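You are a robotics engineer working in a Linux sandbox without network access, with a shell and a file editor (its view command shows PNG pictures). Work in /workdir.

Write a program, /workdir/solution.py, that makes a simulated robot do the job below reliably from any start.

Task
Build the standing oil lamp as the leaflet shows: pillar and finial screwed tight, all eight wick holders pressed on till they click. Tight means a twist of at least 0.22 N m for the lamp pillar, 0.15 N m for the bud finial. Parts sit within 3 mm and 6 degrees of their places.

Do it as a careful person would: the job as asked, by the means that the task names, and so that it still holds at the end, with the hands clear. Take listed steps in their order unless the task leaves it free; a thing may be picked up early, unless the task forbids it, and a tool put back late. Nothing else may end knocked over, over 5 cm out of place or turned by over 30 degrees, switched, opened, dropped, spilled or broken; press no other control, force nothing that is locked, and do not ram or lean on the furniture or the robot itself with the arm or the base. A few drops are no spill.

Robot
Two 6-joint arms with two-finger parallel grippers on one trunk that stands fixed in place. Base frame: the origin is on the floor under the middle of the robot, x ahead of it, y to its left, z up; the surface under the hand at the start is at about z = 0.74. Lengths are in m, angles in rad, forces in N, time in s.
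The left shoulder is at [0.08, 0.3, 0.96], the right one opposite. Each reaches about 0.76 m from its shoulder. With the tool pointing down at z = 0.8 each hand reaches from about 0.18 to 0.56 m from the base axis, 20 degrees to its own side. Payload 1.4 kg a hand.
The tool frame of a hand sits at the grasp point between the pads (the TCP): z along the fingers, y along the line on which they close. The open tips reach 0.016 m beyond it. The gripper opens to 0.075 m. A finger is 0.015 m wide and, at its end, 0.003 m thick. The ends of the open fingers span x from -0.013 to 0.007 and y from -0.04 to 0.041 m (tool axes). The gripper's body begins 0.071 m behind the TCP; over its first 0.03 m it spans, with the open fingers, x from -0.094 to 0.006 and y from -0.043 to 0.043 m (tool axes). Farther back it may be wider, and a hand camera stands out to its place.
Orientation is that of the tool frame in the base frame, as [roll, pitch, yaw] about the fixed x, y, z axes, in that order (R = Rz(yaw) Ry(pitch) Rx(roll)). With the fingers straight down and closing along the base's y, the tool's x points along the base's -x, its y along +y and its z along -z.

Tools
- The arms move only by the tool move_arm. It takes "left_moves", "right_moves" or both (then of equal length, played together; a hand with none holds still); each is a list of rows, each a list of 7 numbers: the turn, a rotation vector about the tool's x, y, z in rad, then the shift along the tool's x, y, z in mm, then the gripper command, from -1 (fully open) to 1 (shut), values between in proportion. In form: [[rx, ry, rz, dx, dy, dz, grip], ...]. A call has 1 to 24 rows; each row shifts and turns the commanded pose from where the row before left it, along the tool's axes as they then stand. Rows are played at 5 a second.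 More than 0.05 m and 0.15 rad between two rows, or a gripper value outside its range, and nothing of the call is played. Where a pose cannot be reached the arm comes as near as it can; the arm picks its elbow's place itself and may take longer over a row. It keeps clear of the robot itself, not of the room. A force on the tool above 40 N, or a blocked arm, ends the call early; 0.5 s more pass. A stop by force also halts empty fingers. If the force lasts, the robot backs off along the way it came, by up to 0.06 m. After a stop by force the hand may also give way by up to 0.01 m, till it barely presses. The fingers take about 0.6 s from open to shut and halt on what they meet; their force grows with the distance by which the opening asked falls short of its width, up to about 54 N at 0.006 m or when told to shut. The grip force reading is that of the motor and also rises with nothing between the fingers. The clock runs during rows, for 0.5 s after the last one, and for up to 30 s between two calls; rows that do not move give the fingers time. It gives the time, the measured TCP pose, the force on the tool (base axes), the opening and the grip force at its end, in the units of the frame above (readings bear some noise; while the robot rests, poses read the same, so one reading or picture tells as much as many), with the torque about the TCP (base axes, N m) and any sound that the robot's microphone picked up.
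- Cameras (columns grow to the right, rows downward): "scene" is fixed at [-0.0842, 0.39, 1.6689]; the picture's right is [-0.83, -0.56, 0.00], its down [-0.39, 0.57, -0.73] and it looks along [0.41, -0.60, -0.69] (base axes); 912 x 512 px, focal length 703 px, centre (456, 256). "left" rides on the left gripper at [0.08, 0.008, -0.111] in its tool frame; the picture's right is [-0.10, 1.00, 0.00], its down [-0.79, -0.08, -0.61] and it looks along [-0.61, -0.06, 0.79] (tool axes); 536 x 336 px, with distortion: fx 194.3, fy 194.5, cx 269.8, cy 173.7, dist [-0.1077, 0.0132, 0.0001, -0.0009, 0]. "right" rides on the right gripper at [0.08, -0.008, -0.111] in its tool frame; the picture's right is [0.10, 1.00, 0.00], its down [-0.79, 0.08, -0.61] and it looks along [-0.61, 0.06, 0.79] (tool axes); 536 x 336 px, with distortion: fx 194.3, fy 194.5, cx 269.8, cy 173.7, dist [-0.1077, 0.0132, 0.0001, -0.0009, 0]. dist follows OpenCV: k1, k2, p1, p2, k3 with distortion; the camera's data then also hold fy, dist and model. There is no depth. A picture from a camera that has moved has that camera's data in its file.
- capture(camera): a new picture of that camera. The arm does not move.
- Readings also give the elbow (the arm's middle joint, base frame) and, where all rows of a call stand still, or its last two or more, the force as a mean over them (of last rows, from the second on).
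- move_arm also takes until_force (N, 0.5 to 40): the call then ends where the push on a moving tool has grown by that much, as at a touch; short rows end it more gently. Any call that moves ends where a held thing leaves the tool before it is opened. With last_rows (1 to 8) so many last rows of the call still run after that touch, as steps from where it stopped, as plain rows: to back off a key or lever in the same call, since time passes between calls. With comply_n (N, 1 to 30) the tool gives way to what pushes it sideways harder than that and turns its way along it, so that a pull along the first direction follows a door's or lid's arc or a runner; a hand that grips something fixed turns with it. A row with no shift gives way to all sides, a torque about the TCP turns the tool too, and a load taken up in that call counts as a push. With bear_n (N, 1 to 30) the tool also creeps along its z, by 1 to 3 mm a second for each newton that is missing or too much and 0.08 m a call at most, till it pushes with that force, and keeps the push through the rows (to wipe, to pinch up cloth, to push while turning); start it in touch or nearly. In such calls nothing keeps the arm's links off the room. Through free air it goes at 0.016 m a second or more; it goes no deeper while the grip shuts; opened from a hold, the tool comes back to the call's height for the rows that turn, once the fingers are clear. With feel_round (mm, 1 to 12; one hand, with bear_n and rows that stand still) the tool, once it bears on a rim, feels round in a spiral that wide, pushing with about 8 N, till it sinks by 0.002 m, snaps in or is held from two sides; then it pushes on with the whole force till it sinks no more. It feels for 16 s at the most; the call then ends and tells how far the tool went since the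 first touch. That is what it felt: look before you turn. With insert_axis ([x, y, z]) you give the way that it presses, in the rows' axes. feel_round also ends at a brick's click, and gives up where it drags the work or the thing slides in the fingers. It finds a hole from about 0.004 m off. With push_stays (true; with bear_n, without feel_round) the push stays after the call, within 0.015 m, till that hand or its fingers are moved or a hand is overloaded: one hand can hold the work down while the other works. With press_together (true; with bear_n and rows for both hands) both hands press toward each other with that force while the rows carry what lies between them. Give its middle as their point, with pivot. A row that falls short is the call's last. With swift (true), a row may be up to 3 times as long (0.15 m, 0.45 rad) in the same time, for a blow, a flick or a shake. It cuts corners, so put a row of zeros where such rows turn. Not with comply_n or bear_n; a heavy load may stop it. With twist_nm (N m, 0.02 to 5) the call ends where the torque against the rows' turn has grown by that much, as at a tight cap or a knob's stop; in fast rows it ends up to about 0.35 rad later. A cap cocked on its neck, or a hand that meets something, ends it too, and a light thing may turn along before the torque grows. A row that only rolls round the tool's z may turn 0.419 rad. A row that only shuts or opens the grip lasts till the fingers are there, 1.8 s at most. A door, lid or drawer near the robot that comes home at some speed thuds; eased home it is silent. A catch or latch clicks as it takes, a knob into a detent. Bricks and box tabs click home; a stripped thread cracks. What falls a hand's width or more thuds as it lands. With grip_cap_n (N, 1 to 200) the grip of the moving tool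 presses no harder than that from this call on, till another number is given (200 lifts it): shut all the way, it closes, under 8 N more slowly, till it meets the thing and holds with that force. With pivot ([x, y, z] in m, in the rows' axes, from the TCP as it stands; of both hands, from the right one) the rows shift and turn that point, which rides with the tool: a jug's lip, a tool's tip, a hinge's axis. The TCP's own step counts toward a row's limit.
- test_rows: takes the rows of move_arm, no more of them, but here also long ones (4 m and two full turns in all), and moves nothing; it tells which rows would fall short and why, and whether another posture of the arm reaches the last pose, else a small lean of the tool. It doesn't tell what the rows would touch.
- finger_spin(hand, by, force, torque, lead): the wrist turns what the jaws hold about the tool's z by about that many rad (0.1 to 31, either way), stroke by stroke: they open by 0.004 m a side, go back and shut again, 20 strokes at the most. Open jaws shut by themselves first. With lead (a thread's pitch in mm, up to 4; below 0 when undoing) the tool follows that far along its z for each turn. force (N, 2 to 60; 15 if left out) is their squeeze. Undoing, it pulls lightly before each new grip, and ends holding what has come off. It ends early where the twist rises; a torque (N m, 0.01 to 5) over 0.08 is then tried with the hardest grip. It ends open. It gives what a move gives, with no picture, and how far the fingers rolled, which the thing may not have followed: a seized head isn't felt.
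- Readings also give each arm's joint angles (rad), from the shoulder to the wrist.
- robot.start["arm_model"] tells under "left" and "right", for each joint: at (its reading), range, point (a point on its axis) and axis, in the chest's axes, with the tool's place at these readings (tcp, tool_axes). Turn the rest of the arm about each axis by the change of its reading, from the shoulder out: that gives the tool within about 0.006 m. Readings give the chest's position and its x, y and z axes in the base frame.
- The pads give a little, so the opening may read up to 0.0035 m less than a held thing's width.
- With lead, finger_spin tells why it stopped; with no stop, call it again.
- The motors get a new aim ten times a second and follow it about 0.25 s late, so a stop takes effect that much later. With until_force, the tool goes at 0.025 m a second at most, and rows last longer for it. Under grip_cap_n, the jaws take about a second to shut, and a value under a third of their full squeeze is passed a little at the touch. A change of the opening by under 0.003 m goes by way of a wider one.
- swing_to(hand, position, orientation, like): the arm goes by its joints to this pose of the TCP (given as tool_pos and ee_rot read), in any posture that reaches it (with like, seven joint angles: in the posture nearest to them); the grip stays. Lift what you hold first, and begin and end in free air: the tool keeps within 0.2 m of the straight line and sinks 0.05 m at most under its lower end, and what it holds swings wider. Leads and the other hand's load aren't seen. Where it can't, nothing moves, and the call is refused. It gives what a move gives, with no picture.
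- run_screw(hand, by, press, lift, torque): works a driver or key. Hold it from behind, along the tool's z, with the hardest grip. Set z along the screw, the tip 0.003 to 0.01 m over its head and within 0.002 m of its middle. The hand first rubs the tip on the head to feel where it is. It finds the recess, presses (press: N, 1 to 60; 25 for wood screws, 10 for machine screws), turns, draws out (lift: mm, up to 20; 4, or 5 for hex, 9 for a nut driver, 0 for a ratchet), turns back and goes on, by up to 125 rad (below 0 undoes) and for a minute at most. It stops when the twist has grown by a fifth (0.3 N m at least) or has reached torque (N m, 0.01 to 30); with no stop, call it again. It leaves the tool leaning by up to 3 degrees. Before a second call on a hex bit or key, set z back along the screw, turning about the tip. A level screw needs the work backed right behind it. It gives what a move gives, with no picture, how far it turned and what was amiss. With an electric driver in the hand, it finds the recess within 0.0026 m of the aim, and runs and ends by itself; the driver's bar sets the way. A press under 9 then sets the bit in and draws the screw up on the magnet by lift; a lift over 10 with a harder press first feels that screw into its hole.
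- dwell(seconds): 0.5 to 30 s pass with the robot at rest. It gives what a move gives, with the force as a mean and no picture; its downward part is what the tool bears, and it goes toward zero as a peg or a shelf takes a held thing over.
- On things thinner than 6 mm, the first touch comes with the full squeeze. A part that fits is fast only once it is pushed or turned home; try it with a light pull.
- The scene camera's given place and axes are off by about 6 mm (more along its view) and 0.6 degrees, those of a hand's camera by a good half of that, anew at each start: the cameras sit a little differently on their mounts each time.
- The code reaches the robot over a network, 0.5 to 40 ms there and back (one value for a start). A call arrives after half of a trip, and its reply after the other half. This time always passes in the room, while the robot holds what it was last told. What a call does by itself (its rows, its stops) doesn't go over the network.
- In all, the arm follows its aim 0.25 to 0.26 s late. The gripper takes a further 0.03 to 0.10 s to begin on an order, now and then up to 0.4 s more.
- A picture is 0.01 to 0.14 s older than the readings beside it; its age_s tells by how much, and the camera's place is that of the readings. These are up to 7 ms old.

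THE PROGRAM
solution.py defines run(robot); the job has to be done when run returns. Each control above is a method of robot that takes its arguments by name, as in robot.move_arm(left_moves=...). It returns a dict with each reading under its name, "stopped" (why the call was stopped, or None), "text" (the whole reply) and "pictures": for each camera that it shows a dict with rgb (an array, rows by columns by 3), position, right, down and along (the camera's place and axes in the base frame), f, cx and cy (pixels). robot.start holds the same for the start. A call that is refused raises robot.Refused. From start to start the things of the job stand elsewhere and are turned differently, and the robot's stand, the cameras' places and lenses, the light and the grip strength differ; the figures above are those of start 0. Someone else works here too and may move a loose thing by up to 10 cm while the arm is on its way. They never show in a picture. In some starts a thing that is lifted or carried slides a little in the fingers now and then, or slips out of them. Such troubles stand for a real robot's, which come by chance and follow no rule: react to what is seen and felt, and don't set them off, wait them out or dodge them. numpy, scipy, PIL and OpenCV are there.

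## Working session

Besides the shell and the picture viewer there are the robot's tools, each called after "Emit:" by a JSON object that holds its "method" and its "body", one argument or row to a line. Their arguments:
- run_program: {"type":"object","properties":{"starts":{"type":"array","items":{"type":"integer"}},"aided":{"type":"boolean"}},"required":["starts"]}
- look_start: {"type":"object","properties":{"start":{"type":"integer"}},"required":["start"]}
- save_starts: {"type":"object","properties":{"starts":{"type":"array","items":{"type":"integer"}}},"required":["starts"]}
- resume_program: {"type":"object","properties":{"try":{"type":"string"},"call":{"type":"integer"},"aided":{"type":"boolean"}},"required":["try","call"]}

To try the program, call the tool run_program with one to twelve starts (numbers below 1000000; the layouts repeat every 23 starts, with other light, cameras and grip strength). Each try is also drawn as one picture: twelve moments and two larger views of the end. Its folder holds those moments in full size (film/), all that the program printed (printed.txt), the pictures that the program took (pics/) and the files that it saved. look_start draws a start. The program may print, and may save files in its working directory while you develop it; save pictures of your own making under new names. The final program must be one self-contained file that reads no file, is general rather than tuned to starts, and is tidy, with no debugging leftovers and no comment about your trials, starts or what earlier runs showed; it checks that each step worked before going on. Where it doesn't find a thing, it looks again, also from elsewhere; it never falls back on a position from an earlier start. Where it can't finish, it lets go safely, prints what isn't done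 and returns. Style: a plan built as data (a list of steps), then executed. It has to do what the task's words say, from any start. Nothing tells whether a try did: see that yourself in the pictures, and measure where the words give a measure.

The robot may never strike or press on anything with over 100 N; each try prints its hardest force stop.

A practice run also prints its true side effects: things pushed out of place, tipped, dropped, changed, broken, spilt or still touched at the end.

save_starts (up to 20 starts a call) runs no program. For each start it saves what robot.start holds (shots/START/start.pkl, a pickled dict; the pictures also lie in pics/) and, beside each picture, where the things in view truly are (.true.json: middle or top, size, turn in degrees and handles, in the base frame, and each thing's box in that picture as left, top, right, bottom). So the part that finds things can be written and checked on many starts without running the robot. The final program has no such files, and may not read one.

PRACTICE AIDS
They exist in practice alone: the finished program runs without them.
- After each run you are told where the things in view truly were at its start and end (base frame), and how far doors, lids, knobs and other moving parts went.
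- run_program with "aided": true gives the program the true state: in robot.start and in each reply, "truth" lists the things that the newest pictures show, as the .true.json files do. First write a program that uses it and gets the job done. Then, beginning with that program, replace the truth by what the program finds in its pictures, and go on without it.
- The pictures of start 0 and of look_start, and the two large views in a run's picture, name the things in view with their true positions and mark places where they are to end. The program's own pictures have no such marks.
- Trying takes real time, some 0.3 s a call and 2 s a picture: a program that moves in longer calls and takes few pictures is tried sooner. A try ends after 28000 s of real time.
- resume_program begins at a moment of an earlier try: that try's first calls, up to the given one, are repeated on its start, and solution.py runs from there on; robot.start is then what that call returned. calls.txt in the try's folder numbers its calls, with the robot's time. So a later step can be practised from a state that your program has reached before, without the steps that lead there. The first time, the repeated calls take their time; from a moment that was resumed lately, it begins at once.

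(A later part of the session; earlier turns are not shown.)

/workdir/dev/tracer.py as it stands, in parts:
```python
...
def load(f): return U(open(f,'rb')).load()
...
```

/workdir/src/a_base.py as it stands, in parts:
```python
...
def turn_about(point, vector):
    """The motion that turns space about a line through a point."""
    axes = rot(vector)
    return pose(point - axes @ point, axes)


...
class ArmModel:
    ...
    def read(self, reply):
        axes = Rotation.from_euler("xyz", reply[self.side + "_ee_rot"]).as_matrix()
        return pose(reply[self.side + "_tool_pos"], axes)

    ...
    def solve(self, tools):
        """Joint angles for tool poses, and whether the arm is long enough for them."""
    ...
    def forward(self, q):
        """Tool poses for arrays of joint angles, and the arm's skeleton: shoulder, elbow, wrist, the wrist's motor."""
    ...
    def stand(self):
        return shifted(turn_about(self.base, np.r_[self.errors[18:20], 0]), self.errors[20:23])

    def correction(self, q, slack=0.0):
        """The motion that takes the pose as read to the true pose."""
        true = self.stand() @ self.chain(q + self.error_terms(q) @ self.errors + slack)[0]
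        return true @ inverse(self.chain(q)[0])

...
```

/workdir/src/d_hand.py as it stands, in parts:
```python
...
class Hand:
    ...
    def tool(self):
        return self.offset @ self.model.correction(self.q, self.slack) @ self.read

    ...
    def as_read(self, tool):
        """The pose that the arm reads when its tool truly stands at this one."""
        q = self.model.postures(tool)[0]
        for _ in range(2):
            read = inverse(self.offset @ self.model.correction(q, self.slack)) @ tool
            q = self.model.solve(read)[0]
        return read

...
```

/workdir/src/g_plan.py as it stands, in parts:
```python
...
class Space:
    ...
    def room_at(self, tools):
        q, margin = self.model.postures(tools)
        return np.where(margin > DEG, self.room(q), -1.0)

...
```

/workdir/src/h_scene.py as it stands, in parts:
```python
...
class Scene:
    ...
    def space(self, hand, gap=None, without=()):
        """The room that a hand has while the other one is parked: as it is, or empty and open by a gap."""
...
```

```bash
cd /workdir; grep -n "===== 4" runs/044_start241/log.txt; awk '/===== 4/{f=1} f' runs/044_start241/log.txt | cut -c1-190 | sed -n '1,75p' | grep -v "look(" ; sed -n '/^4[3-7][0-9] /p' runs/044_start241/moves.txt | cut -c1-150
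```

```text
269: 396  480 ===== 4 screw the pillar tight
 396  480 ===== 4 screw the pillar tight
 396  480 start_thread(pillar 0.109)
 396  480  fetch(pillar .)
 396  481   next_move([pillar@[ 336.3 -475.5  740. ]/0] [R L] .) -> Move(final R pillar@[ 336.3 -475.5  740. ]/0 c0.2 tilt25) 
 396  481   inspect(R pillar@[ 336.3 -475.5  740. ]/0)
 397  483    travel(. T[ 337.6 -444.6  865.2]/t45) -> None miss [-0.9 -1.1 -0.2  4.3 -3.1  4.3]
 401  486    travel(. T[ 308.5 -445.3  859. ]/t55) -> None miss [-0.5 -0.9  0.3  4.  -1.2  3.6]
 404  488    fit pillar@[ 335.5 -477.8  739.3]/-0 1 [v400 v404] share 0.82 d [-0.7 -2.3 -0.7] r [ 0. -0. -0.]
 404  489   next_move([pillar@[ 335.5 -477.8  740. ]/-0] [R] .) -> Move(final R pillar@[ 335.5 -477.8  740. ]/-0 c0.2 tilt25) 
 404  489   pick(Move(final R pillar@[ 335.5 -477.8  740. ]/-0 c0.2 tilt25))
 407  492     settle(T[ 332.4 -475.6  910.2]/t25 0.002) -> None miss [-0.3 -0.3 -0.1  0.2 -0.3  0. ]
 408  493    travel(. T[ 332.4 -475.6  846.2]/t25) -> None miss [-0.1 -0.2 -0.2 -0.  -0.9 -1.5]
 411  494    fit pillar@[ 336.4 -475.6  739.4]/-0 1 [v411] share 0.82 d [ 0.9  2.2 -0.6] r [-0.  0.  0.]
 412  495    settle(T[ 333.3 -473.4  839.6]/t25 0.0015) -> None miss [-0.1  0.2 -0.2  0.7 -0.6 -0.7]
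 419  499    lower(T[ 333.3 -473.4  815.6]/t25 0) -> 0.0004749 miss [-0.2  0.1 -0.2  0.2 -0.4 -0.5] F[1.0, 0.5, 1.0] 
 420  499    shut(0.006) -> None gap 5.0
 423  502    fit pillar@[ 332.2 -472.4  766.7]/-0 1 [v423] share 0.79 d [0.7 1.  0. ] r [ 0.2 -0.2  0. ]
 423  502    fit pillar@[ 332.7 -472.3  766.6]/-0 1 [v423] share 0.85 d [ 0.1  0.3 -0.1] r [-0.2 -0.3  0. ]
 423  502  approach(R T[ 513.7 -177.1  868. ]/t0)
 424  506   travel(. T[ 509.5 -179.4  951.9]/t25) -> None miss [ 0.6 -1.5  0.3  5.4  2.2  7.8]
 426  508   fit pillar@[ 505.9 -180.   868.4]/48 1 [v426] share 0.66 d [-0.2  0.2 -0.2] r [-0.   0.2 -0. ]
 426  508   fit pillar@[ 505.6 -180.   868.4]/48 1 [v426] share 0.66 d [-0.  0. -0.] r [-0.1  0.2 -0. ]
 426  508   fit foot@[ 513.4 -176.8  740. ]/-0 4 [v426] share 0.66 d [-0.3  0.3  0. ] r [-0.  0. -0.]
 426  508  look_at_lamp(R) -> v426 off [-0.  -0.1 -0.1]
 430  512   settle(T[ 509.4 -179.3  952.2]/t25 0.002) -> None miss [ 0.2 -0.5  0.   1.6  0.7  1.5]
 431  512  travel(. T[ 509.4 -179.3  944.2]/t25) -> None miss [ 0.2 -0.5  0.   1.7  0.8  2.4]
 433  514   fit pillar@[ 511.6 -177.   864.8]/48 1 [v433] share 0.72 d [-0.1  0.1 -0. ] r [-0.  -0.1  0. ]
 433  514   fit pillar@[ 511.8 -176.9  864.7]/48 1 [v433] share 0.73 d [-0.1  0.1 -0.1] r [ 0.  -0.2  0. ]
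 433  514   fit foot@[ 513.2 -176.6  740. ]/-0 4 [v433] share 0.61 d [-0.2  0.2  0. ] r [-0. -0. -0.]
 433  514  look_at_lamp(R) -> v433 off [ 0.  -0.1 -0. ]
 435  516  settle(T[ 507.8 -172.3  940.2]/t25) -> None miss [ 0.1 -0.3  0.1  0.5  0.2  0.2]
 443  523   press(3) -> None [ 525.7 -150.   944.8] F[2.8, 1.5, 5.7]
 443  523  lower(T[ 507.8 -172.3  925.2]/t25 0.008) -> 0.001904 miss [ 0.2 -0.7  0.3  0.8  0.2 -1.9] F[2.8, 1.5, 5.7] 
 446  526   fit pillar@[ 510.7 -170.8  866.9]/48 1 [v446] share 0.78 d [0.  0.1 0.1] r [-0.  -0.1  0. ]
 446  526   fit pillar@[ 510.7 -170.8  866.9]/48 1 [v446] share 0.78 d [-0.  0.  0.] r [-0. -0.  0.]
 446  526   fit foot@[ 513.3 -176.6  740. ]/-0 4 [v446] share 0.60 d [ 0.1 -0.   0. ] r [-0.  0.  0.]
 446  526  look_at_lamp(R) -> v446 off [ 0.  -0.1 -0.1]
 447  528  settle(T[ 509.4 -179.3  940.2]/t25) -> None miss [ 0.5 -0.3  0.1  0.1 -0.1  1. ]
 457  536   press(3.7) -> None [ 526.5 -155.3  939.1] F[-2.9, -0.7, 0.5]
 460  540   press(3.7) -> None [ 527.  -156.3  939.7] F[-1.6, 0.1, 0.4]
 462  543   press(3.7) -> None [ 527.3 -157.   940. ] F[-3.0, -2.2, -2.9]
 465  547   press(3.7) -> None [ 526.4 -155.7  939.7] F[-1.6, -1.2, 1.5]
 465  547  lower(T[ 509.4 -179.3  925.2]/t25 0.008) -> -0.003335 miss [ 0.1 -0.1 -0.   1.7 -0.8  3.3] F[-1.6, -1.2, 1.5] 
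 466  557  !! stopped in row 24 (right hand): the force on the tool passed its limit at 40 N (the readings are from after the stop); the commanded pose is now the measured one None
 468  558 TROUBLE stopped in row 24 (right hand): the force on the tool passed its limit at 40 N (the readings are from after the stop); the commanded pose is now the measured one
 468  558 let_go()
 468  564  put_down(R T[ 340. -480.  740.]/t0)
 468  564   approach(R T[ 340. -480.  770.]/t0)
 470  587     !! stopped in row 23 (right hand): the held thing left the tool; the commanded pose is now the measured one None
 473  588 TROUBLE the pillar slipped out of the fingers
 473  588 let_go()
 475  591  travel(. T[ 164.8 -434.8 1009.9]/t15) -> None miss [-0.8 -0.3 -0.2  1.5 -1.7  1.7]
 475  591 survey()
 476  593  travel(. T[ 240.5 -358.6 1000. ]/t1) -> None miss [-0.6 -1.2  0.5  2.  -0.2  2. ]
 480  597  travel(. T[ 186.2 -467.6 1010. ]/t18) -> None miss [-1.1 -0.9  0.2  3.4 -3.2  2.6]
 483  600  travel(. T[ 228.  -456.8  950. ]/t4) -> None miss [-1.2 -1.1 -0.3  2.6 -3.2  3.3]
 486  603  travel(. T[ 299.1 -401.5 1040. ]/t26) -> None miss [-1.2 -1.4  0.3  2.5 -1.1  4.1]
 489  606  travel(. T[ 317.3 -336.1  950. ]/t8) -> None miss [-0.5 -0.8 -0.2 -0.  -0.1  2.5]
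 492  609  travel(. T[ 248.4 -276.7 1010. ]/t14) -> None miss [-0.2 -0.9  0.5  1.8  1.3  1.3]
 495  612  travel(. T[ 337.1 -215.1  970. ]/t21) -> None miss [ 0.2 -1.6  0.6  4.2  1.7  3.7]
 498  614  travel(. T[ 282.7  -99.2 1000. ]/t28) -> None miss [ 0.4 -1.5 -0.3  3.5  2.1  2.5]
430 r 2 [ 526.6 -157.5  967.5] F [-0.3, -0.6, -3.7] T [0.0, 0.03, 0.02] g5.0  
431 r 2 [ 526.6 -157.5  958.6] F [4.6, 0.8, -1.2] T [0.03, 0.03, -0.02] g5.0  
432 r 1 [ 527.  -157.4  958.8] F [5.0, 1.5, -0.8] T [0.02, 0.01, 0.01] g5.0  
434 r 2 [ 524.8 -150.2  956.6] F [-2.5, -0.5, -2.6] T [0.03, 0.02, 0.01] g5.0  
435 r 2 [ 525.7 -150.   957.9] F [-3.3, -2.3, -3.0] T [0.03, -0.04, 0.01] g5.0  
436 r 2 [ 526.2 -150.1  954. ] F [-3.2, -1.2, -2.5] T [0.04, 0.01, 0.01] g5.0  
437 r 2 [ 526.1 -150.4  953. ] F [0.7, 0.8, -0.7] T [0.0, 0.01, 0.07] g5.0  
438 r 2 [ 526.6 -149.7  951.7] F [-1.2, -0.1, -2.0] T [0.03, 0.04, 0.08] g5.0  
439 r 2 [ 526.9 -149.7  949.7] F [0.2, 0.6, -0.8] T [0.01, 0.05, 0.01] g5.0  
440 r 2 [ 526.3 -149.   948.1] F [0.3, -0.3, -0.7] T [0.0, 0.03, 0.03] g5.0  
441 r 2 [ 526.9 -149.   947.3] F [0.4, -0.4, -0.6] T [0.02, 0.09, -0.01] g5.0  
442 r 2 [ 526.2 -149.5  945.2] F [1.7, 0.5, 3.9] T [-0.06, 0.15, 0.03] g5.0  
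443 r 3 [ 525.7 -150.   944.8] F [2.8, 1.5, 5.7] T [-0.03, 0.04, 0.0] g5.0  
444 r 3 [ 525.9 -149.7  960.8] F [0.5, 1.7, -2.9] T [0.02, -0.04, -0.04] g5.0  
445 r 1 [ 525.6 -149.8  960.8] F [0.7, 0.1, -3.3] T [0.03, -0.06, 0.01] g5.0  
447 r 2 [ 527.8 -156.4  956.9] F [3.8, 1.1, -1.5] T [0.0, 0.04, -0.04] g5.0  
448 r 2 [ 527.6 -156.6  952.8] F [2.0, 0.3, -0.5] T [-0.03, 0.04, -0.03] g5.0  
449 r 2 [ 528.3 -156.6  952.4] F [0.8, 0.1, -1.3] T [0.02, 0.03, -0.05] g5.0  
450 r 2 [ 527.8 -155.7  952.5] F [0.8, 0.2, -1.9] T [-0.02, 0.01, -0.03] g5.0  
451 r 2 [ 527.6 -156.2  948.8] F [-2.2, -0.3, -2.6] T [-0.01, 0.02, -0.06] g5.0  
452 r 2 [ 528.2 -155.2  947.4] F [0.6, 0.3, -1.8] T [0.01, 0.06, 0.0] g5.0  
453 r 2 [ 527.7 -155.7  945.5] F [1.0, 0.4, -0.4] T [0.0, 0.03, -0.03] g5.0  
454 r 2 [ 527.7 -155.7  943.8] F [-0.7, 0.1, -1.4] T [-0.04, 0.06, 0.01] g5.0  
455 r 2 [ 528.  -155.4  943.1] F [1.2, 0.9, -0.9] T [-0.04, 0.03, -0.03] g5.0  
456 r 2 [ 527.2 -155.9  940.5] F [2.3, 0.1, 1.9] T [0.14, 0.07, -0.01] g5.0  
457 r 4 [ 526.5 -155.3  939.1] F [-2.9, -0.7, 0.5] T [0.18, -0.12, 0.04] g5.0  
458 r 2 [ 527.4 -156.5  940.4] F [-0.2, -0.2, 0.8] T [0.07, 0.18, 0.02] g5.0  
459 r 2 [ 527.3 -156.4  940. ] F [1.0, 0.4, 6.1] T [0.02, 0.26, 0.03] g5.0  
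460 r 3 [ 527.  -156.3  939.7] F [-1.6, 0.1, 0.4] T [0.17, -0.17, -0.01] g5.0  
461 r 2 [ 527.5 -156.5  940.8] F [2.9, 0.7, 3.3] T [0.07, 0.25, 0.0] g5.0  
462 r 3 [ 527.3 -157.   940. ] F [-3.0, -2.2, -2.9] T [0.19, -0.28, -0.01] g5.0  
463 r 2 [ 527.4 -156.1  940.6] F [-6.1, -1.7, -3.6] T [0.22, -0.25, -0.02] g5.0  
464 r 2 [ 527.1 -155.7  939.6] F [-2.5, -0.1, 5.0] T [0.09, 0.21, 0.04] g5.0  
465 r 3 [ 526.4 -155.7  939.7] F [-1.6, -1.2, 1.5] T [0.15, 0.16, 0.04] g5.0  
466 r 24 [ 555.  -149.8  938.5] F [-0.5, -1.6, -4.7] T [-0.47, 0.46, -0.01] g5.1 stopped in row 24 (right hand): the force on the tool passed its limi
467 r 1 [ 556.3 -149.4  938.1] F [9.0, 3.3, 3.7] T [-0.43, 0.92, 0.03] g5.3  
468 r 1 [ 556.3 -149.3  938.1] F [8.4, 4.1, 2.8] T [-0.45, 0.84, 0.04] g5.3  
469 r 8 [ 541.4 -139.   948.2] F [11.7, 4.0, -19.3] T [0.0, -0.07, 0.01] g4.8  
470 r 24 [ 361.  -453.9  855. ] F [-2.1, 0.7, 0.3] T [-0.03, -0.06, 0.0] g0.0 stopped in row 23 (right hand): the held thing left the tool; the comman
471 r 1 [ 358.1 -451.5  855. ] F [-1.4, 0.4, -0.1] T [-0.01, -0.06, 0.04] g0.0  
472 r 1 [ 358.6 -451.6  855.3] F [-2.4, 1.4, 0.4] T [-0.03, -0.04, 0.05] g0.0  
473 r 1 [ 358.7 -451.4  855.1] F [-2.0, 0.8, -0.6] T [-0.07, -0.02, 0.02] g0.0  
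474 r 2 [ 358.2 -452.1  855. ] F [-0.2, 0.5, 0.2] T [-0.03, -0.01, -0.01] g9.8  
475 r 15 [ 184.7 -449.1 1019.3] F [-0.3, 0.7, -0.4] T [0.01, -0.02, 0.02] g9.8  
476 r 13 [ 263.2 -355.4 1003.3] F [1.1, -0.4, 0.4] T [-0.03, 0.02, -0.04] g9.8  
477 r 2 [ 263.2 -355.1 1003.2] F [0.4, -0.3, 0.3] T [-0.02, -0.03, -0.01] g74.9  
478 r 1 [ 263.2 -355.1 1003.2] F [-0.5, -0.5, -0.1] T [-0.02, 0.03, 0.03] g74.9  
```

```bash
cd /workdir; for s in 32 239 243; do echo == $s; awk '/ thing /{f=1} f' runs/044_start$s/log.txt | grep -v "look(\|inspect(\|approach" | cut -c1-175 | tail -42; done
```

```text
== 32
 145  237  fit three-@[ 763.4 -243.4  738.1]/54 1 [v141 v145] share 0.49 d [-2.2  0.1 -1.9] r [-0.   0.  -1.7]
 145  237  fit three-@[ 762.7 -243.3  738. ]/56 1 [v141 v145] share 0.53 d [-0.7  0.1 -0.2] r [-0.  -0.   1.7]
 145  237 next_move([three-@[ 762.7 -243.3  740. ]/56] [R] .) -> Move(brush R three-@[ 762.7 -243.3  740. ]/56 c30.0 tilt56) 
 145  237 grasp [-3.7  6.5 23.8] 0.0254
 145  237 pick(Move(brush R three-@[ 762.7 -243.3  740. ]/56 c30.0 tilt56))
 148  240   settle(T[ 740.  -244.   798.4]/t56 0.002) -> None miss [ 0.1 -0.   0.1 -0.7 -0.  -0.1]
 149  241  travel(. T[ 755.3 -242.7  793.8]/t56) -> None miss [ 0.  -0.2  0.1 -0.2  0.9 -0.5]
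 151  242  fit three-@[ 763.1 -244.1  735.6]/57 1 [v151] share 0.66 d [ 0.4 -0.9 -4.4] r [0.  0.  0.9]
 152  243  settle(T[ 755.6 -243.7  783.4]/t56 0.0015) -> None miss [ 0.2 -0.1  0.   0.5  0.9  0.2]
 159  249  lower(T[ 755.6 -243.7  759.4]/t56 0) -> 0.0007039 miss [ 0.   0.2 -0.  -0.6 -1.1 -0.7] F[-1.8, -0.2, 0.3] 
 161  250  pre 161 T[ 756.3 -242.6  760.1]/t56 [ 6.6 81.3 36.9  3.8 97.3  6.7] [('three', [0.763, -0.238, 0.751]), ('wick ', [0.747, -0.08, 0.755])]
 162  251  shut(0.0254) -> None gap 24.3
 165  254  fit three-@[ 751.8 -245.   748.1]/58 1 [v165] share 0.57 d [0.1 0.1 0.5] r [ 0.  -0.2  0.8]
 165  254  fit three-@[ 752.1 -244.9  748.3]/56 1 [v165] share 0.69 d [0.  0.1 0.2] r [-0.1 -1.1 -1.2]
 165  254 put_down(R T[ 762.7 -243.3  740. ]/t0)
 167  256   travel(. T[ 756.5 -243.   794.1]/t55) -> None miss [ 0.2 -3.4 -0.3 12.1  0.  19.4]
 170  258  fit three-@[ 748.4 -243.6  748.5]/55 1 [v170] share 0.70 d [-0.  0. -0.] r [-0.  -0.1 -0.8]
 170  258  fit three-@[ 748.4 -243.5  748.5]/55 1 [v170] share 0.71 d [-0.   0.1 -0. ] r [-0.  -0.2 -0.3]
 172  261  travel(. T[ 756.5 -243.1  794.1]/t55) -> None miss [ 0.2 -3.5 -0.  12.   1.3 19.7]
 176  265  settle(T[ 756.5 -243.1  788.1]/t55 0.002) -> None miss [ 0.1 -0.1 -0.2  0.1  0.4  0.4]
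 190  282   press(4.1) -> None [ 767.3 -234.2  771.7] F[0.1, -1.0, 1.5]
 193  285   press(4.1) -> None [ 767.5 -236.3  771.6] F[1.0, -0.5, 4.5]
 193  285  lower(T[ 756.5 -243.1  764.1]/t55 0.006) -> -0.005722 miss [ 0.1  1.7  0.2 -5.3  0.5  5.7] F[1.0, -0.5, 4.5] 
 193  285  release(R)
 196  288 thing wick h@[741.5 -88.  740. ]/0 0.7139697822737319
 196  288 next_move([wick h@[741.5 -88.  740. ]/0] [R] .) -> Move(final R wick h@[741.5 -88.  740. ]/0 cinf tilt25) 
 197  290  travel(. T[ 683.2 -106.1  836.3]/t45) -> None miss [ 0.4 -1.1  0.1  2.7  1.   7.5]
 201  292  travel(. T[ 713.1 -118.7  801.5]/t55) -> None miss [ 0.4 -1.3  0.6  2.2  3.2  9.1]
 204  293  fit wick h@[746.  -87.8 736.9]/-0 1 [v200 v204] share 0.86 d [ 4.5  0.2 -3.1] r [ 0.  0. -0.]
 204  293  fit wick h@[746.1 -87.8 736.8]/-0 1 [v200 v204] share 0.85 d [ 0.1  0.1 -0.1] r [ 0.  0. -0.]
 204  294 next_move([wick h@[746.1 -87.8 740. ]/-0] [R] .) -> Move(final R wick h@[746.1 -87.8 740. ]/-0 cinf tilt25) 
 204  294 grasp [ 3.8  0.  21.2] 0.0137
 204  294 pick(Move(final R wick h@[746.1 -87.8 740. ]/-0 cinf tilt25))
 207  296   settle(T[ 647.2 -119.3  898.6]/t38 0.002) -> None miss [-0.3 -0.1  0.1  1.1  0.6  0.3]
 208  298  travel(. T[749.9 -87.8 791.2]/t25) -> None miss [ -4.2  16.1   0.4 248.5  71.2  37.9]
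 210  299  fit wick h@[746.1 -87.8 740. ]/-0 1 [v210] share 0.30 d [0. 0. 0.] r [0. 0. 0.]
 217  304  settle(T[749.9 -87.8 785.2]/t25 0.0015) -> None miss [ -1.6  15.2   0.2 255.7  65.8  30.1]
 217  304  lower(T[749.9 -87.8 761.2]/t25 0) -> -0.006125 miss [ -1.6  15.2   0.2 255.7  65.8   6.1] F[-0.1, -0.1, -1.0] 
 218  305   !! stopped in row 5 (right hand): the force on the tool passed its limit at 84 N (the readings are from after the stop); the commanded pose is now the measured one
 222  306 TROUBLE stopped in row 5 (right hand): the force on the tool passed its limit at 84 N (the readings are from after the stop); the commanded pose is now the measured 
 222  306 let_go()
 225  310  travel(. T[ 179.4 -446.6 1015.2]/t19) -> None miss [-0.4 -0.2 -0.  -0.  -1.7  2.1]
== 239
 129  227  lower(T[ 750.8 -246.7  766.9]/t53 0.006) -> -0.005469 miss [-0.   0.3 -0.4 -4.6 -0.4  5.5] F[0.4, 0.5, 3.5] 
 129  227  release(R)
 132  231 next_move([three-@[ 762.9 -246.7  740. ]/57] [R] .) -> Move(brush R three-@[ 762.9 -246.7  740. ]/57 c29.9 tilt56) 
 133  231  travel(. T[ 725.4 -239.7  832.1]/t55) -> None miss [ 0.  -1.2 -0.4  3.2 -0.6 11.2]
 136  234  travel(. T[ 731.4 -268.3  832.1]/t55) -> None miss [ 0.  -1.6  0.6  3.3  2.3 11.7]
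 139  235  fit three-@[ 764.4 -248.1  739.5]/59 1 [v135 v139] share 0.67 d [ 1.5 -1.4 -0.5] r [ 0.  -0.   1.7]
 139  236 next_move([three-@[ 764.4 -248.1  740. ]/59] [R] .) -> Move(brush R three-@[ 764.4 -248.1  740. ]/59 c30.0 tilt56) 
 139  236 grasp [-3.7  6.5 23.8] 0.0254
 139  236 pick(Move(brush R three-@[ 764.4 -248.1  740. ]/59 c30.0 tilt56))
 142  238   settle(T[ 741.6 -249.1  798.4]/t56 0.002) -> None miss [-0.1  0.  -0.1 -0.6 -0.3  0.4]
 143  239  travel(. T[ 756.9 -248.   793.8]/t56) -> None miss [-0.1 -0.1  0.   0.6  0.8  0.1]
 145  240  fit three-@[ 764.8 -247.9  739.5]/59 1 [v145] share 0.61 d [ 0.5  0.2 -0.5] r [ 0.  -0.   0.2]
 146  241  settle(T[ 757.4 -247.7  787.3]/t56 0.0015) -> None miss [-0.   0.2 -0.  -0.3 -0.3 -0.5]
 153  247  lower(T[ 757.4 -247.7  763.3]/t56 0) -> -0.001519 miss [ 0.1 -0.4  0.1  1.5 -0.   1.5] F[-3.6, -0.5, -0.4] 
 155  248  settle(T[ 757.4 -247.7  763.3]/t56 0.0015) -> None miss [ 0.1 -0.3  0.1  0.1 -0.8  0.1]
 157  250  pre 157 T[ 756.9 -248.3  761.9]/t56 [ 6.1 81.6 35.7  5.3 95.1  4.8] [('three', [0.767, -0.237, 0.751]), ('wick ', [0.747, -0.08, 0.755])]
 158  251  shut(0.0254) -> None gap 24.5
 161  254  fit three-@[ 756.  -247.4  758.4]/57 1 [v161] share 0.73 d [-0.1 -0.2 -0.6] r [-0.2 -0.7 -1.6]
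 161  254  fit three-@[ 756.2 -247.4  758.5]/57 1 [v161] share 0.74 d [0.  0.  0.2] r [ 0.  -1.3  0.2]
 161  254 put_down(R T[ 764.4 -248.1  740. ]/t0)
 163  256   travel(. T[ 756.5 -247.9  795.5]/t55) -> None miss [ 0.5 -4.  -0.  12.6  0.9 21.3]
 166  258  fit three-@[ 747.2 -249.1  745.8]/58 1 [v166] share 0.64 d [-0.  -0.1 -0.3] r [-0.1 -0.4 -1.1]
 166  258  fit three-@[ 747.4 -249.1  745.8]/58 1 [v166] share 0.66 d [-0.  0. -0.] r [ 0.  -1.3  0.1]
 168  261  travel(. T[ 756.6 -248.   795.8]/t54) -> None miss [ 0.5 -3.7  0.2 12.4  0.5 22.2]
 171  264  settle(T[ 756.6 -248.   789.8]/t54 0.002) -> None miss [ 0.3 -0.6 -0.   1.3 -0.5  2.1]
 184  280   press(3.8) -> None [ 764.6 -238.   770.8] F[2.8, 0.3, 4.8]
 184  280  lower(T[ 756.6 -248.   765.8]/t54 0.006) -> -0.005642 miss [ 0.1  1.4  0.1 -3.3 -0.2  5.6] F[2.8, 0.3, 4.8] 
 184  280  release(R)
 187  283 thing wick h@[741.5 -90.  740. ]/0 0.7132831835954078
 187  283 next_move([wick h@[741.5 -90.  740. ]/0] [R] .) -> Move(final R wick h@[741.5 -90.  740. ]/0 cinf tilt25) 
 188  284  travel(. T[ 683.2 -108.   836.3]/t45) -> None miss [ 0.4 -1.3 -0.   3.4  1.4 12.1]
 192  287  travel(. T[ 713.1 -120.6  801.5]/t55) -> None miss [ 0.5 -1.3  0.8  2.6  3.  10.2]
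 195  288  fit wick h@[743.2 -91.5 740. ]/-0 1 [v191 v195] share 0.81 d [ 1.7 -1.5 -0. ] r [ 0.  0. -0.]
 195  288 next_move([wick h@[743.2 -91.5 740. ]/-0] [R] .) -> Move(final R wick h@[743.2 -91.5 740. ]/-0 cinf tilt25) 
 195  288 grasp [ 3.8  0.  21.2] 0.0137
 195  288 pick(Move(final R wick h@[743.2 -91.5 740. ]/-0 cinf tilt25))
 198  291   settle(T[ 644.2 -122.7  898.6]/t37 0.002) -> None miss [-0.2  0.3 -0.1 -1.4  0.  -0.5]
 199  292   !! stopped in row 16 (right hand): the force on the tool passed its limit at 40 N (the readings are from after the stop); the commanded pose is now the measured on
 204  294 TROUBLE stopped in row 16 (right hand): the force on the tool passed its limit at 40 N (the readings are from after the stop); the commanded pose is now the measured
 204  294 let_go()
 206  297   !! None thud, thud, thud
 207  298  travel(. T[ 179.5 -447.9 1015.6]/t19) -> None miss [-0.3 -1.2 -0.2  0.8 -3.  -0.6]
== 243
  83  182  travel(. T[ 714.  -163.4  801.5]/t55) -> None miss [ 0.1 -1.8  0.3  5.4  0.4 11.8]
  88  186  travel(. T[ 659.  -115.4  871.7]/t45) -> None miss [ 0.3 -1.4 -0.5  3.7  0.4  9.9]
  91  187  fit wick h@[ 751.9 -142.8  739.8]/0 1 [v87 v91] share 0.80 d [ 0.9  1.2 -0.2] r [-0. -0.  0.]
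  91  187  fit wick h@[ 751.9 -142.8  739.8]/0 1 [v87 v91] share 0.81 d [-0.  0. -0.] r [-0. -0.  0.]
  91  189 next_move([wick h@[ 751.9 -142.8  740. ]/0] [R] .) -> Move(relay R wick h@[ 751.9 -142.8  740. ]/0 c11.6 tilt56) 
  91  189 grasp [-7.3 -1.6 24. ] 0.0137
  91  189 pick(Move(relay R wick h@[ 751.9 -142.8  740. ]/0 c11.6 tilt56))
  95  193   settle(T[ 718.7 -149.8  811.9]/t56 0.002) -> None miss [ 0.3 -0.1  0.2  0.5 -0.5  2.3]
  96  193  travel(. T[ 744.6 -144.3  794. ]/t56) -> None miss [ 0.2 -0.1  0.3  1.1  2.2  0.9]
  98  195  fit wick h@[ 751.9 -142.5  738.2]/0 1 [v98] share 0.83 d [ 0.   0.3 -1.8] r [ 0. -0.  0.]
  99  196  settle(T[ 744.6 -144.   786.3]/t56 0.0015) -> None miss [ 0.1  0.1  0.1 -0.6  0.2 -1.1]
 106  202  lower(T[ 744.6 -144.   762.3]/t56 0) -> 0.0016 miss [ 0.1 -0.4  0.2  0.3  0.3 -1.6] F[-7.8, -1.5, 1.6] 
 107  203  settle(T[ 744.6 -144.   762.3]/t56 0.0015) -> None miss [ 0.1 -0.3  0.2 -0.3  0.2 -0.7]
 109  204  pre 109 T[ 745.  -144.2  763. ]/t56 [12.5 83.8 31.4  7.3 90.6  3.1] [('three', [0.71, -0.225, 0.751]), ('wick ', [0.76, -0.146, 0.755])]
 110  204  shut(0.0137) -> None gap 12.5
 113  207  fit wick h@[ 749.1 -142.8  764.6]/-0 1 [v113] share 0.75 d [-0.   0.2  0.4] r [-0.  0. -0.]
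 113  207 put_down(R T[ 751.9 -142.8  740. ]/t0)
 115  210   travel(. T[ 723.5 -149.4  816.3]/t56) -> None miss [ 0.6 -2.   0.3  5.2  1.6 14.1]
 117  211  fit wick h@[ 723.9 -149.7  777.7]/-0 1 [v117] share 0.74 d [-0.   0.1  0.1] r [ 0.  0. -0.]
 120  213   settle(T[ 723.5 -149.4  816.3]/t56 0.002) -> None miss [ 0.1 -0.1  0.3 -1.4  1.1 -0.1]
 121  216  travel(. T[ 745.6 -144.4  793.6]/t56) -> None miss [ 0.2 -0.5  0.2  0.1  1.4  1.9]
 123  218  settle(T[ 745.6 -144.4  787.6]/t56 0.002) -> None miss [ 0.3 -0.3  0.2 -0.4  0.3 -1.3]
 137  235   press(5.6) -> None [ 758.  -146.5  769.3] F[1.1, 0.3, 5.6]
 137  235  lower(T[ 745.6 -144.4  763.6]/t56 0.006) -> -0.003624 miss [-0.2  2.   0.4 -5.9  0.4  3.6] F[1.1, 0.3, 5.6] 
 137  235  release(R)
 140  239 next_move([wick h@[ 758.6 -143.1  740. ]/-0] [R] .) -> Move(relay R wick h@[ 758.6 -143.1  740. ]/-0 c14.6 tilt57) 
 142  241  travel(. T[ 721.6 -162.5  801.5]/t55) -> None miss [ 0.3 -1.2  0.7  3.1  4.1 10.2]
 145  244  travel(. T[ 648.3 -108.7  853.1]/t55) -> None miss [ 0.6 -1.7 -0.6  4.2  0.4 10.6]
 148  246  fit wick h@[ 757.2 -144.9  740.4]/-0 1 [v144 v148] share 0.82 d [-1.4 -1.8  0.4] r [-0.  0.  0.]
 148  247 next_move([wick h@[ 757.2 -144.9  740. ]/-0] [R] .) -> Move(relay R wick h@[ 757.2 -144.9  740. ]/-0 c13.6 tilt56) 
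 148  247 grasp [-7.3 -1.6 24. ] 0.0137
 148  247 pick(Move(relay R wick h@[ 757.2 -144.9  740. ]/-0 c13.6 tilt56))
 152  251   settle(T[ 723.9 -151.7  811.9]/t56 0.002) -> None miss [ 0.1 -0.2  0.2 -0.1  1.6  2.1]
 153  252  travel(. T[ 749.9 -146.4  794. ]/t56) -> None miss [ 0.1 -0.3  0.2  0.7  1.4 -0.1]
 155  254  fit wick h@[ 757.3 -143.9  740.4]/-0 1 [v155] share 0.80 d [0.1 0.9 0.4] r [0. 0. 0.]
 160  257  settle(T[ 750.  -145.4  788.4]/t56 0.0015) -> None miss [ 0.   0.2  0.  -0.5 -0.7  1.5]
 167  263  lower(T[ 750.  -145.4  764.4]/t56 0) -> 0.002031 miss [-0.1  0.6  0.1 -1.6 -1.  -2. ] F[-5.3, -1.3, 1.3] 
 174  268  settle(T[ 750.  -145.4  764.4]/t56 0.0015) -> None miss [ 0.1 -0.5  0.2  1.9 -0.2  1.9]
 176  269  pre 176 T[ 747.7 -144.4  762.1]/t55 [12.5 86.5 25.9 10.4 90.7  3.2] [('three', [0.71, -0.225, 0.751]), ('wick ', [0.77, -0.147, 0.755])]
 178  270 TROUBLE the fingers did not close on the part
 178  270 let_go()
 182  275  travel(. T[ 180.1 -444.4 1015.5]/t20) -> None miss [-0.4 -0.4  0.2  1.5 -0.4  0.6]
```

```bash
cd /workdir; sed -n '/^4\(3[3-9]\|4[3-7]\|5[5-9]\|6[0-9]\) /p' runs/044_start241/joints.txt; sed -n '463,470p' runs/044_start241/calls.txt; ls runs/044_start241/film; export OMP_NUM_THREADS=1; python3 - <<'E'
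import sys; sys.path.insert(0,'/workdir/dev')
import tracer; from tracer import *
k,n,b=load('runs/044_start241/ck4.pkl'); m=b.hands[0].model; print(m.errors[:9]/DEG,m.errors[9:12]*1e3,m.errors[12:20]/DEG,m.errors[20:]*1e3); print(b.bench.stand)
E
```

```text
434 2 17.809 29.822 74.233 44.505 91.842 7.005 0.05 0.175 0.06 -0.478 0.3 0.36 0.084 0.053 -0.159 -1.046 0.489 0.329 1.6 0.3 1.5
435 2 17.801 30.051 73.69 44.819 91.838 6.999 -0.025 0.175 -0.06 0.478 0.261 0.296 -0.016 0.153 -0.381 0.019 0.358 0.154 2.5 0.6 2.3
436 2 17.8 30.078 74.579 43.903 91.838 6.997 -0.039 0.176 0.06 -0.478 0.255 0.283 -0.067 -0.24 0.48 -1.59 0.145 0.078 2.5 0.6 2.3
437 2 17.82 30.13 74.965 43.466 91.848 7.015 0.05 0.176 0.06 -0.478 0.3 0.36 0.078 -0.164 0.613 -1.803 0.221 0.211 2.6 0.7 2.2
438 2 17.859 30.216 75.325 43.021 91.868 7.048 0.05 0.176 0.06 -0.478 0.3 0.36 0.055 -0.244 0.932 -2.043 0.211 0.191 2.7 1.1 1.6
439 2 17.858 30.235 75.637 42.69 91.868 7.047 0.045 0.176 0.06 -0.478 0.298 0.355 0.125 -0.294 0.893 -1.931 0.416 0.252 2.7 1.1 1.6
443 3 17.847 30.893 75.931 43.53 91.83 7.217 -0.05 0.177 -0.06 0.454 -0.089 0.36 -0.01 0.521 -0.241 0.879 -0.126 0.19 2.7 1.1 1.6
444 3 17.863 30.136 72.822 45.604 91.87 7.051 0.05 -0.176 -0.06 0.478 0.3 -0.36 0.06 -0.434 -0.013 -0.346 0.347 -0.372 2.7 1.1 1.6
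447 2 16.931 30.106 73.776 44.733 91.269 6.169 -0.05 -0.176 0.06 -0.478 -0.3 -0.36 -0.146 -0.311 -0.093 -1.07 -0.647 -0.494 2.7 1.1 1.6
455 2 16.942 30.306 76.963 41.348 91.275 6.178 0.035 0.176 0.06 -0.478 -0.23 -0.25 -0.073 -0.022 0.383 -1.51 -0.322 -0.34 2.7 1.2 1.5
456 2 16.942 30.336 77.259 41.022 91.275 6.177 0.032 0.176 0.06 -0.478 -0.231 -0.253 -0.021 0.086 -0.023 -1.319 -0.226 -0.302 2.7 1.2 1.5
457 4 16.995 30.653 77.51 42.188 91.272 6.224 0.05 0.176 0.06 0.454 -0.263 0.215 -0.033 0.29 0.162 0.732 -0.272 0.121 2.7 1.2 1.5
458 2 16.941 30.411 77.921 40.286 91.275 6.177 -0.05 -0.176 0.06 -0.478 -0.233 -0.259 -0.045 0.014 0.246 -1.637 -0.252 -0.293 2.7 1.2 1.5
459 2 16.941 30.431 78.082 40.104 91.275 6.177 -0.05 0.025 0.06 -0.478 -0.234 -0.261 -0.06 0.238 0.315 -1.73 -0.26 -0.313 2.7 1.2 1.5
460 3 16.946 30.436 78.033 41.659 91.301 6.217 0.006 0.075 -0.06 0.457 0.024 0.141 -0.013 0.192 0.285 0.548 0.042 0.105 2.7 1.2 1.5
461 2 16.941 30.4 77.829 40.388 91.275 6.177 -0.047 -0.176 -0.06 -0.478 -0.233 -0.259 0.008 0.047 0.023 -1.498 -0.112 -0.248 2.7 1.2 1.5
462 3 16.886 30.396 77.936 41.727 91.164 6.161 -0.05 -0.174 0.06 0.458 -0.3 -0.36 0.016 -0.098 0.376 0.564 -0.24 -0.324 2.7 1.2 1.5
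463 2 16.941 30.393 77.775 40.449 91.275 6.177 0.05 -0.176 -0.06 -0.478 0.3 -0.199 0.003 -0.02 0.036 -1.515 0.252 -0.278 2.7 1.2 1.5
464 2 16.941 30.428 78.063 40.125 91.275 6.177 0.047 0.176 0.06 -0.478 0.299 -0.202 -0.049 0.43 0.105 -1.503 0.249 -0.277 2.7 1.2 1.5
465 3 17.037 30.394 78.208 41.471 91.324 6.242 0.05 -0.172 0.06 0.458 0.3 0.36 0.053 0.337 -0.2 1.066 0.381 0.316 2.7 1.2 1.5
468 29 20.774 50.521 42.213 75.808 116.647 87.585 0.0 0.0 0.0 0.0 0.0 0.0 0.0 0.0 0.0 0.0 0.0 0.0 0.0 0.0 0.0
469 8 21.851 43.262 48.628 71.664 117.252 88.702 0.05 -0.195 0.06 -0.36 0.3 0.36 0.282 -1.704 -1.398 -1.399 3.411 -0.173 0.0 0.0 0.0
463 588.5 s move_arm
464 589.4 s move_arm
465 590.5 s move_arm
466 597.0 s move_arm
467 597.8 s move_arm
468 598.5 s move_arm
469 606.6 s move_arm
470 611.8 s move_arm
00_0s.png
01_24s.png
02_51s.png
03_90s.png
04_154s.png
05_199s.png
06_263s.png
07_325s.png
08_404s.png
09_555s.png
10_688s.png
11_815s.png
[-1.5 -0.8  0.6  5.   0.6 -3.1 -0.   0.  -0. ] [0.7 1.9 4.3] [ 0.   0.1  0.3  0.5  0.1  0.  -0.   0.3] [ 2.   0.9 -4.9]
[[ 1.   0.   0.   0.7]
 [ 0.   1.   0.  -0.1]
 [ 0.   0.   1.   0.7]
 [ 0.   0.   0.   1. ]]
```

View /workdir/runs/044_start241/film.png

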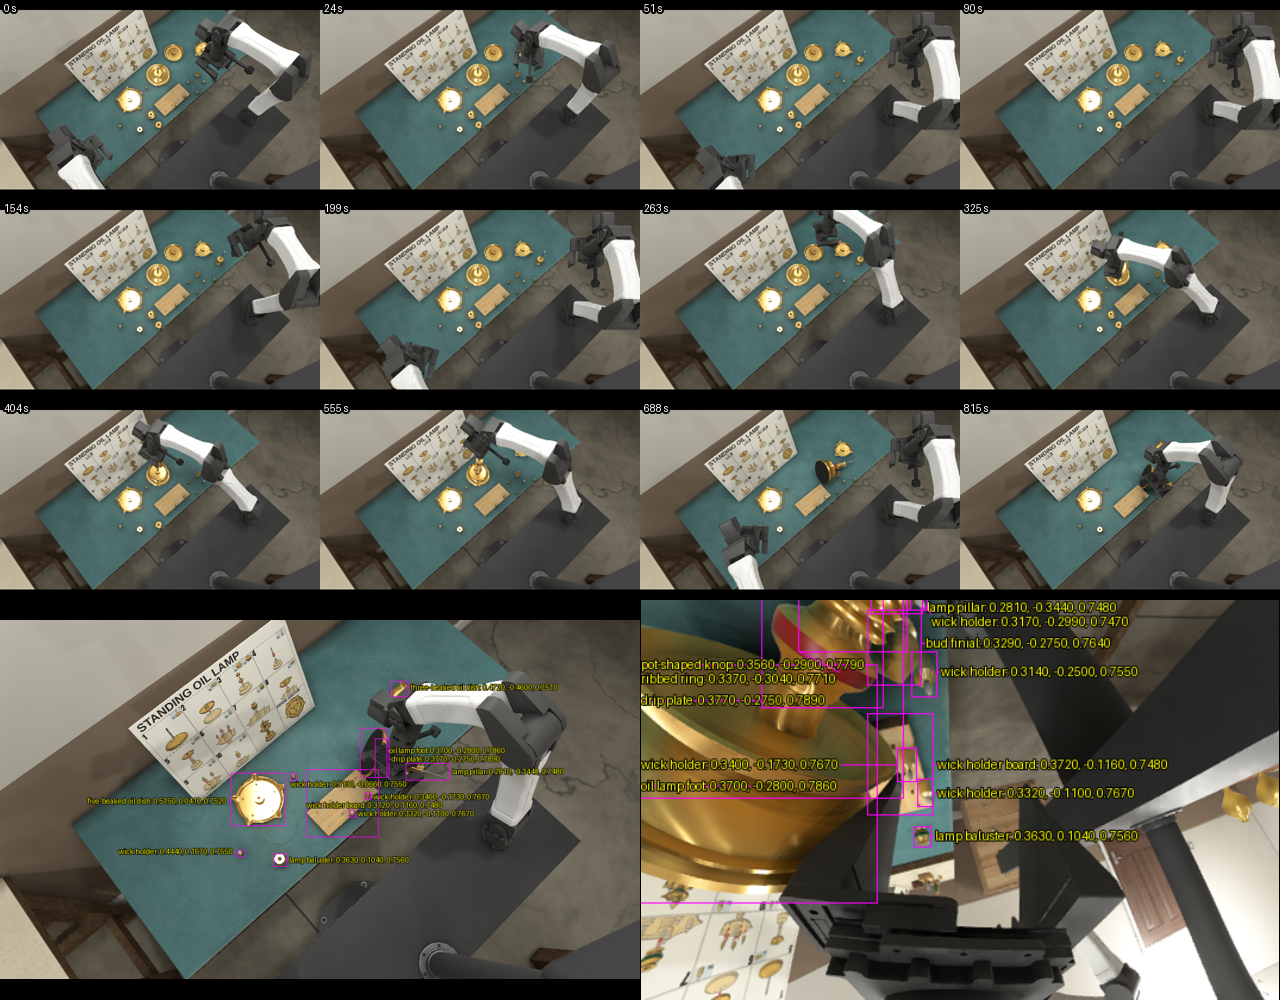

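```bash
cd /workdir; export OMP_NUM_THREADS=1; python3 - <<'E'
import sys; sys.path.insert(0,'/workdir/dev')
import tracer; from tracer import *
k,n,b=load('runs/044_start241/ck4.pkl'); h=b.hands[0]; m=h.model; h.slack=np.zeros(6); h.offset=np.eye(4)
q=np.array([17.037,30.1,78.4,40.7,91.0,5.9])*DEG; read=m.forward(q)[0]; tool=m.correction(q)@read; print(read[:3,3]*1e3,tool[:3,3]*1e3)
v,pre,post,tr=load('runs/044_start241/ov/446.pkl'); ih=[x for x in post if x[2] is not None][0][2]; print(ih[:3,3]*1e3)
axis=(tool@ih)[:3,3]; print(axis*1e3)
for a in range(0,91,15):
    t=turn_about(axis,-UP*a*DEG)@tool; r=h.as_read(t); print(a,t[:3,3]*1e3,r[:3,3]*1e3,m.solve(r)[0]/DEG,b.space(h,.006).room_at(t[None])*1e3)
print(b.bench.stand[:3,3]*1e3, b.bench.faces[2]*1e3)
E
grep -n "start_thread" -A60 runs/040_start{0,15,7}/log.txt | grep "release\|lower(" | head -12 | cut -c1-200
```

```text
[ 527.1 -155.   938.6] [ 508.  -177.7  921.6]
[27.8  2.1 71. ]
[ 511.6 -175.   845.4]
0 [ 508.  -177.7  921.6] [ 527.1 -155.1  938.7] [17.  30.1 78.4 40.7 91.   5.9] [40.]
15 [ 507.4 -176.7  921.6] [ 527.  -153.6  938.3] [18.2 30.8 77.2 42.5 97.6 20.7] [40.]
30 [ 507.1 -175.5  921.6] [ 527.1 -152.2  937.5] [ 19.2  32.5  74.3  46.7 103.6  35.9] [40.]
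45 [ 507.1 -174.3  921.6] [ 527.5 -151.   936.3] [ 20.   35.3  69.4  53.2 108.6  51.6] [40.]
60 [ 507.4 -173.2  921.6] [ 528.  -150.1  934.7] [ 20.7  39.2  62.7  61.9 112.1  67.9] [40.]
75 [ 508.1 -172.1  921.6] [ 528.5 -149.6  932.9] [ 21.   44.3  53.8  72.4 113.9  84.5] [40.]
90 [ 508.9 -171.3  921.6] [ 528.9 -149.5  931.1] [ 21.   50.8  42.3  84.3 113.9 101. ] [40.]
[714. -58. 740.] [[ 614. -273.  740.]
 [ 694. -273. 1027.]
 [ 694.  157. 1027.]
 [ 614.  157.  740.]]
runs/040_start0/log.txt-206- 303  484    lower(T[ 347.  -562.3  815.5]/t20 0) -> 0.0003593 miss [-0.   0.  -0.2 -0.2 -0.4 -0.4] F[0.7, -0.1, 1.2] 
runs/040_start0/log.txt-227- 325  512  lower(T[ 445.2 -332.6  924.8]/t19 0.008) -> 0.004116 miss [-0.2 -0.5 -0.6  0.9 -1.6 -4.1] F[-1.6, -0.2, 1.7] 
runs/040_start0/log.txt-235- 341  530  lower(T[ 445.3 -339.4  924.9]/t19 0.008) -> -0.00188 miss [-0.3 -0.4  0.  -0.7 -1.8  1.9] F[-4.4, -0.6, 2.6] 
runs/040_start0/log.txt-243- 350  559  release(R)
runs/040_start0/log.txt-943-1288 2413    lower(T[ 328.1 -668.6  772.6]/t35 0) -> 0.0002008 miss [ 0.1  0.1 -0.1 -0.2  1.5 -0.2] F[-1.4, 1.6, 1.4] 
runs/040_start0/log.txt-969-1311 2454  lower(T[ 440.2 -337.1  996.5]/t35 0.007) -> 0.004583 miss [ 0.   0.  -0.   0.4  1.  -4.6] F[-1.9, 1.3, 4.8] 
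runs/040_start0/log.txt-979-1328 2476  lower(T[ 444.2 -342.8  996.6]/t35 0.007) -> 0.0002412 miss [ 0.2 -0.4  0.4  1.5  2.  -0.2] F[-3.0, 1.1, 3.9] 
runs/040_start0/log.txt-987-1337 2510  release(R)
runs/040_start15/log.txt-211- 325  523    lower(T[ 471.1 -559.   815.9]/t25 0) -> -0.0003773 miss [-0.  -0.  -0.  -1.   1.4  0.4] F[-3.4, 2.3, 0.6] 
runs/040_start15/log.txt-233- 352  559  lower(T[ 487.1 -272.4  924.2]/t24 0.008) -> 0.002523 miss [-0.1 -0.2 -0.3  1.7 -0.5 -2.5] F[-2.5, 0.1, 3.5] 
runs/040_start15/log.txt-241- 371  587  lower(T[ 486.6 -279.8  924.3]/t24 0.008) -> -0.002672 miss [ 0.1 -0.3 -0.   0.4 -1.8  2.7] F[-1.0, -0.7, 1.7] 
runs/040_start15/log.txt-249- 380  617  release(R)
```

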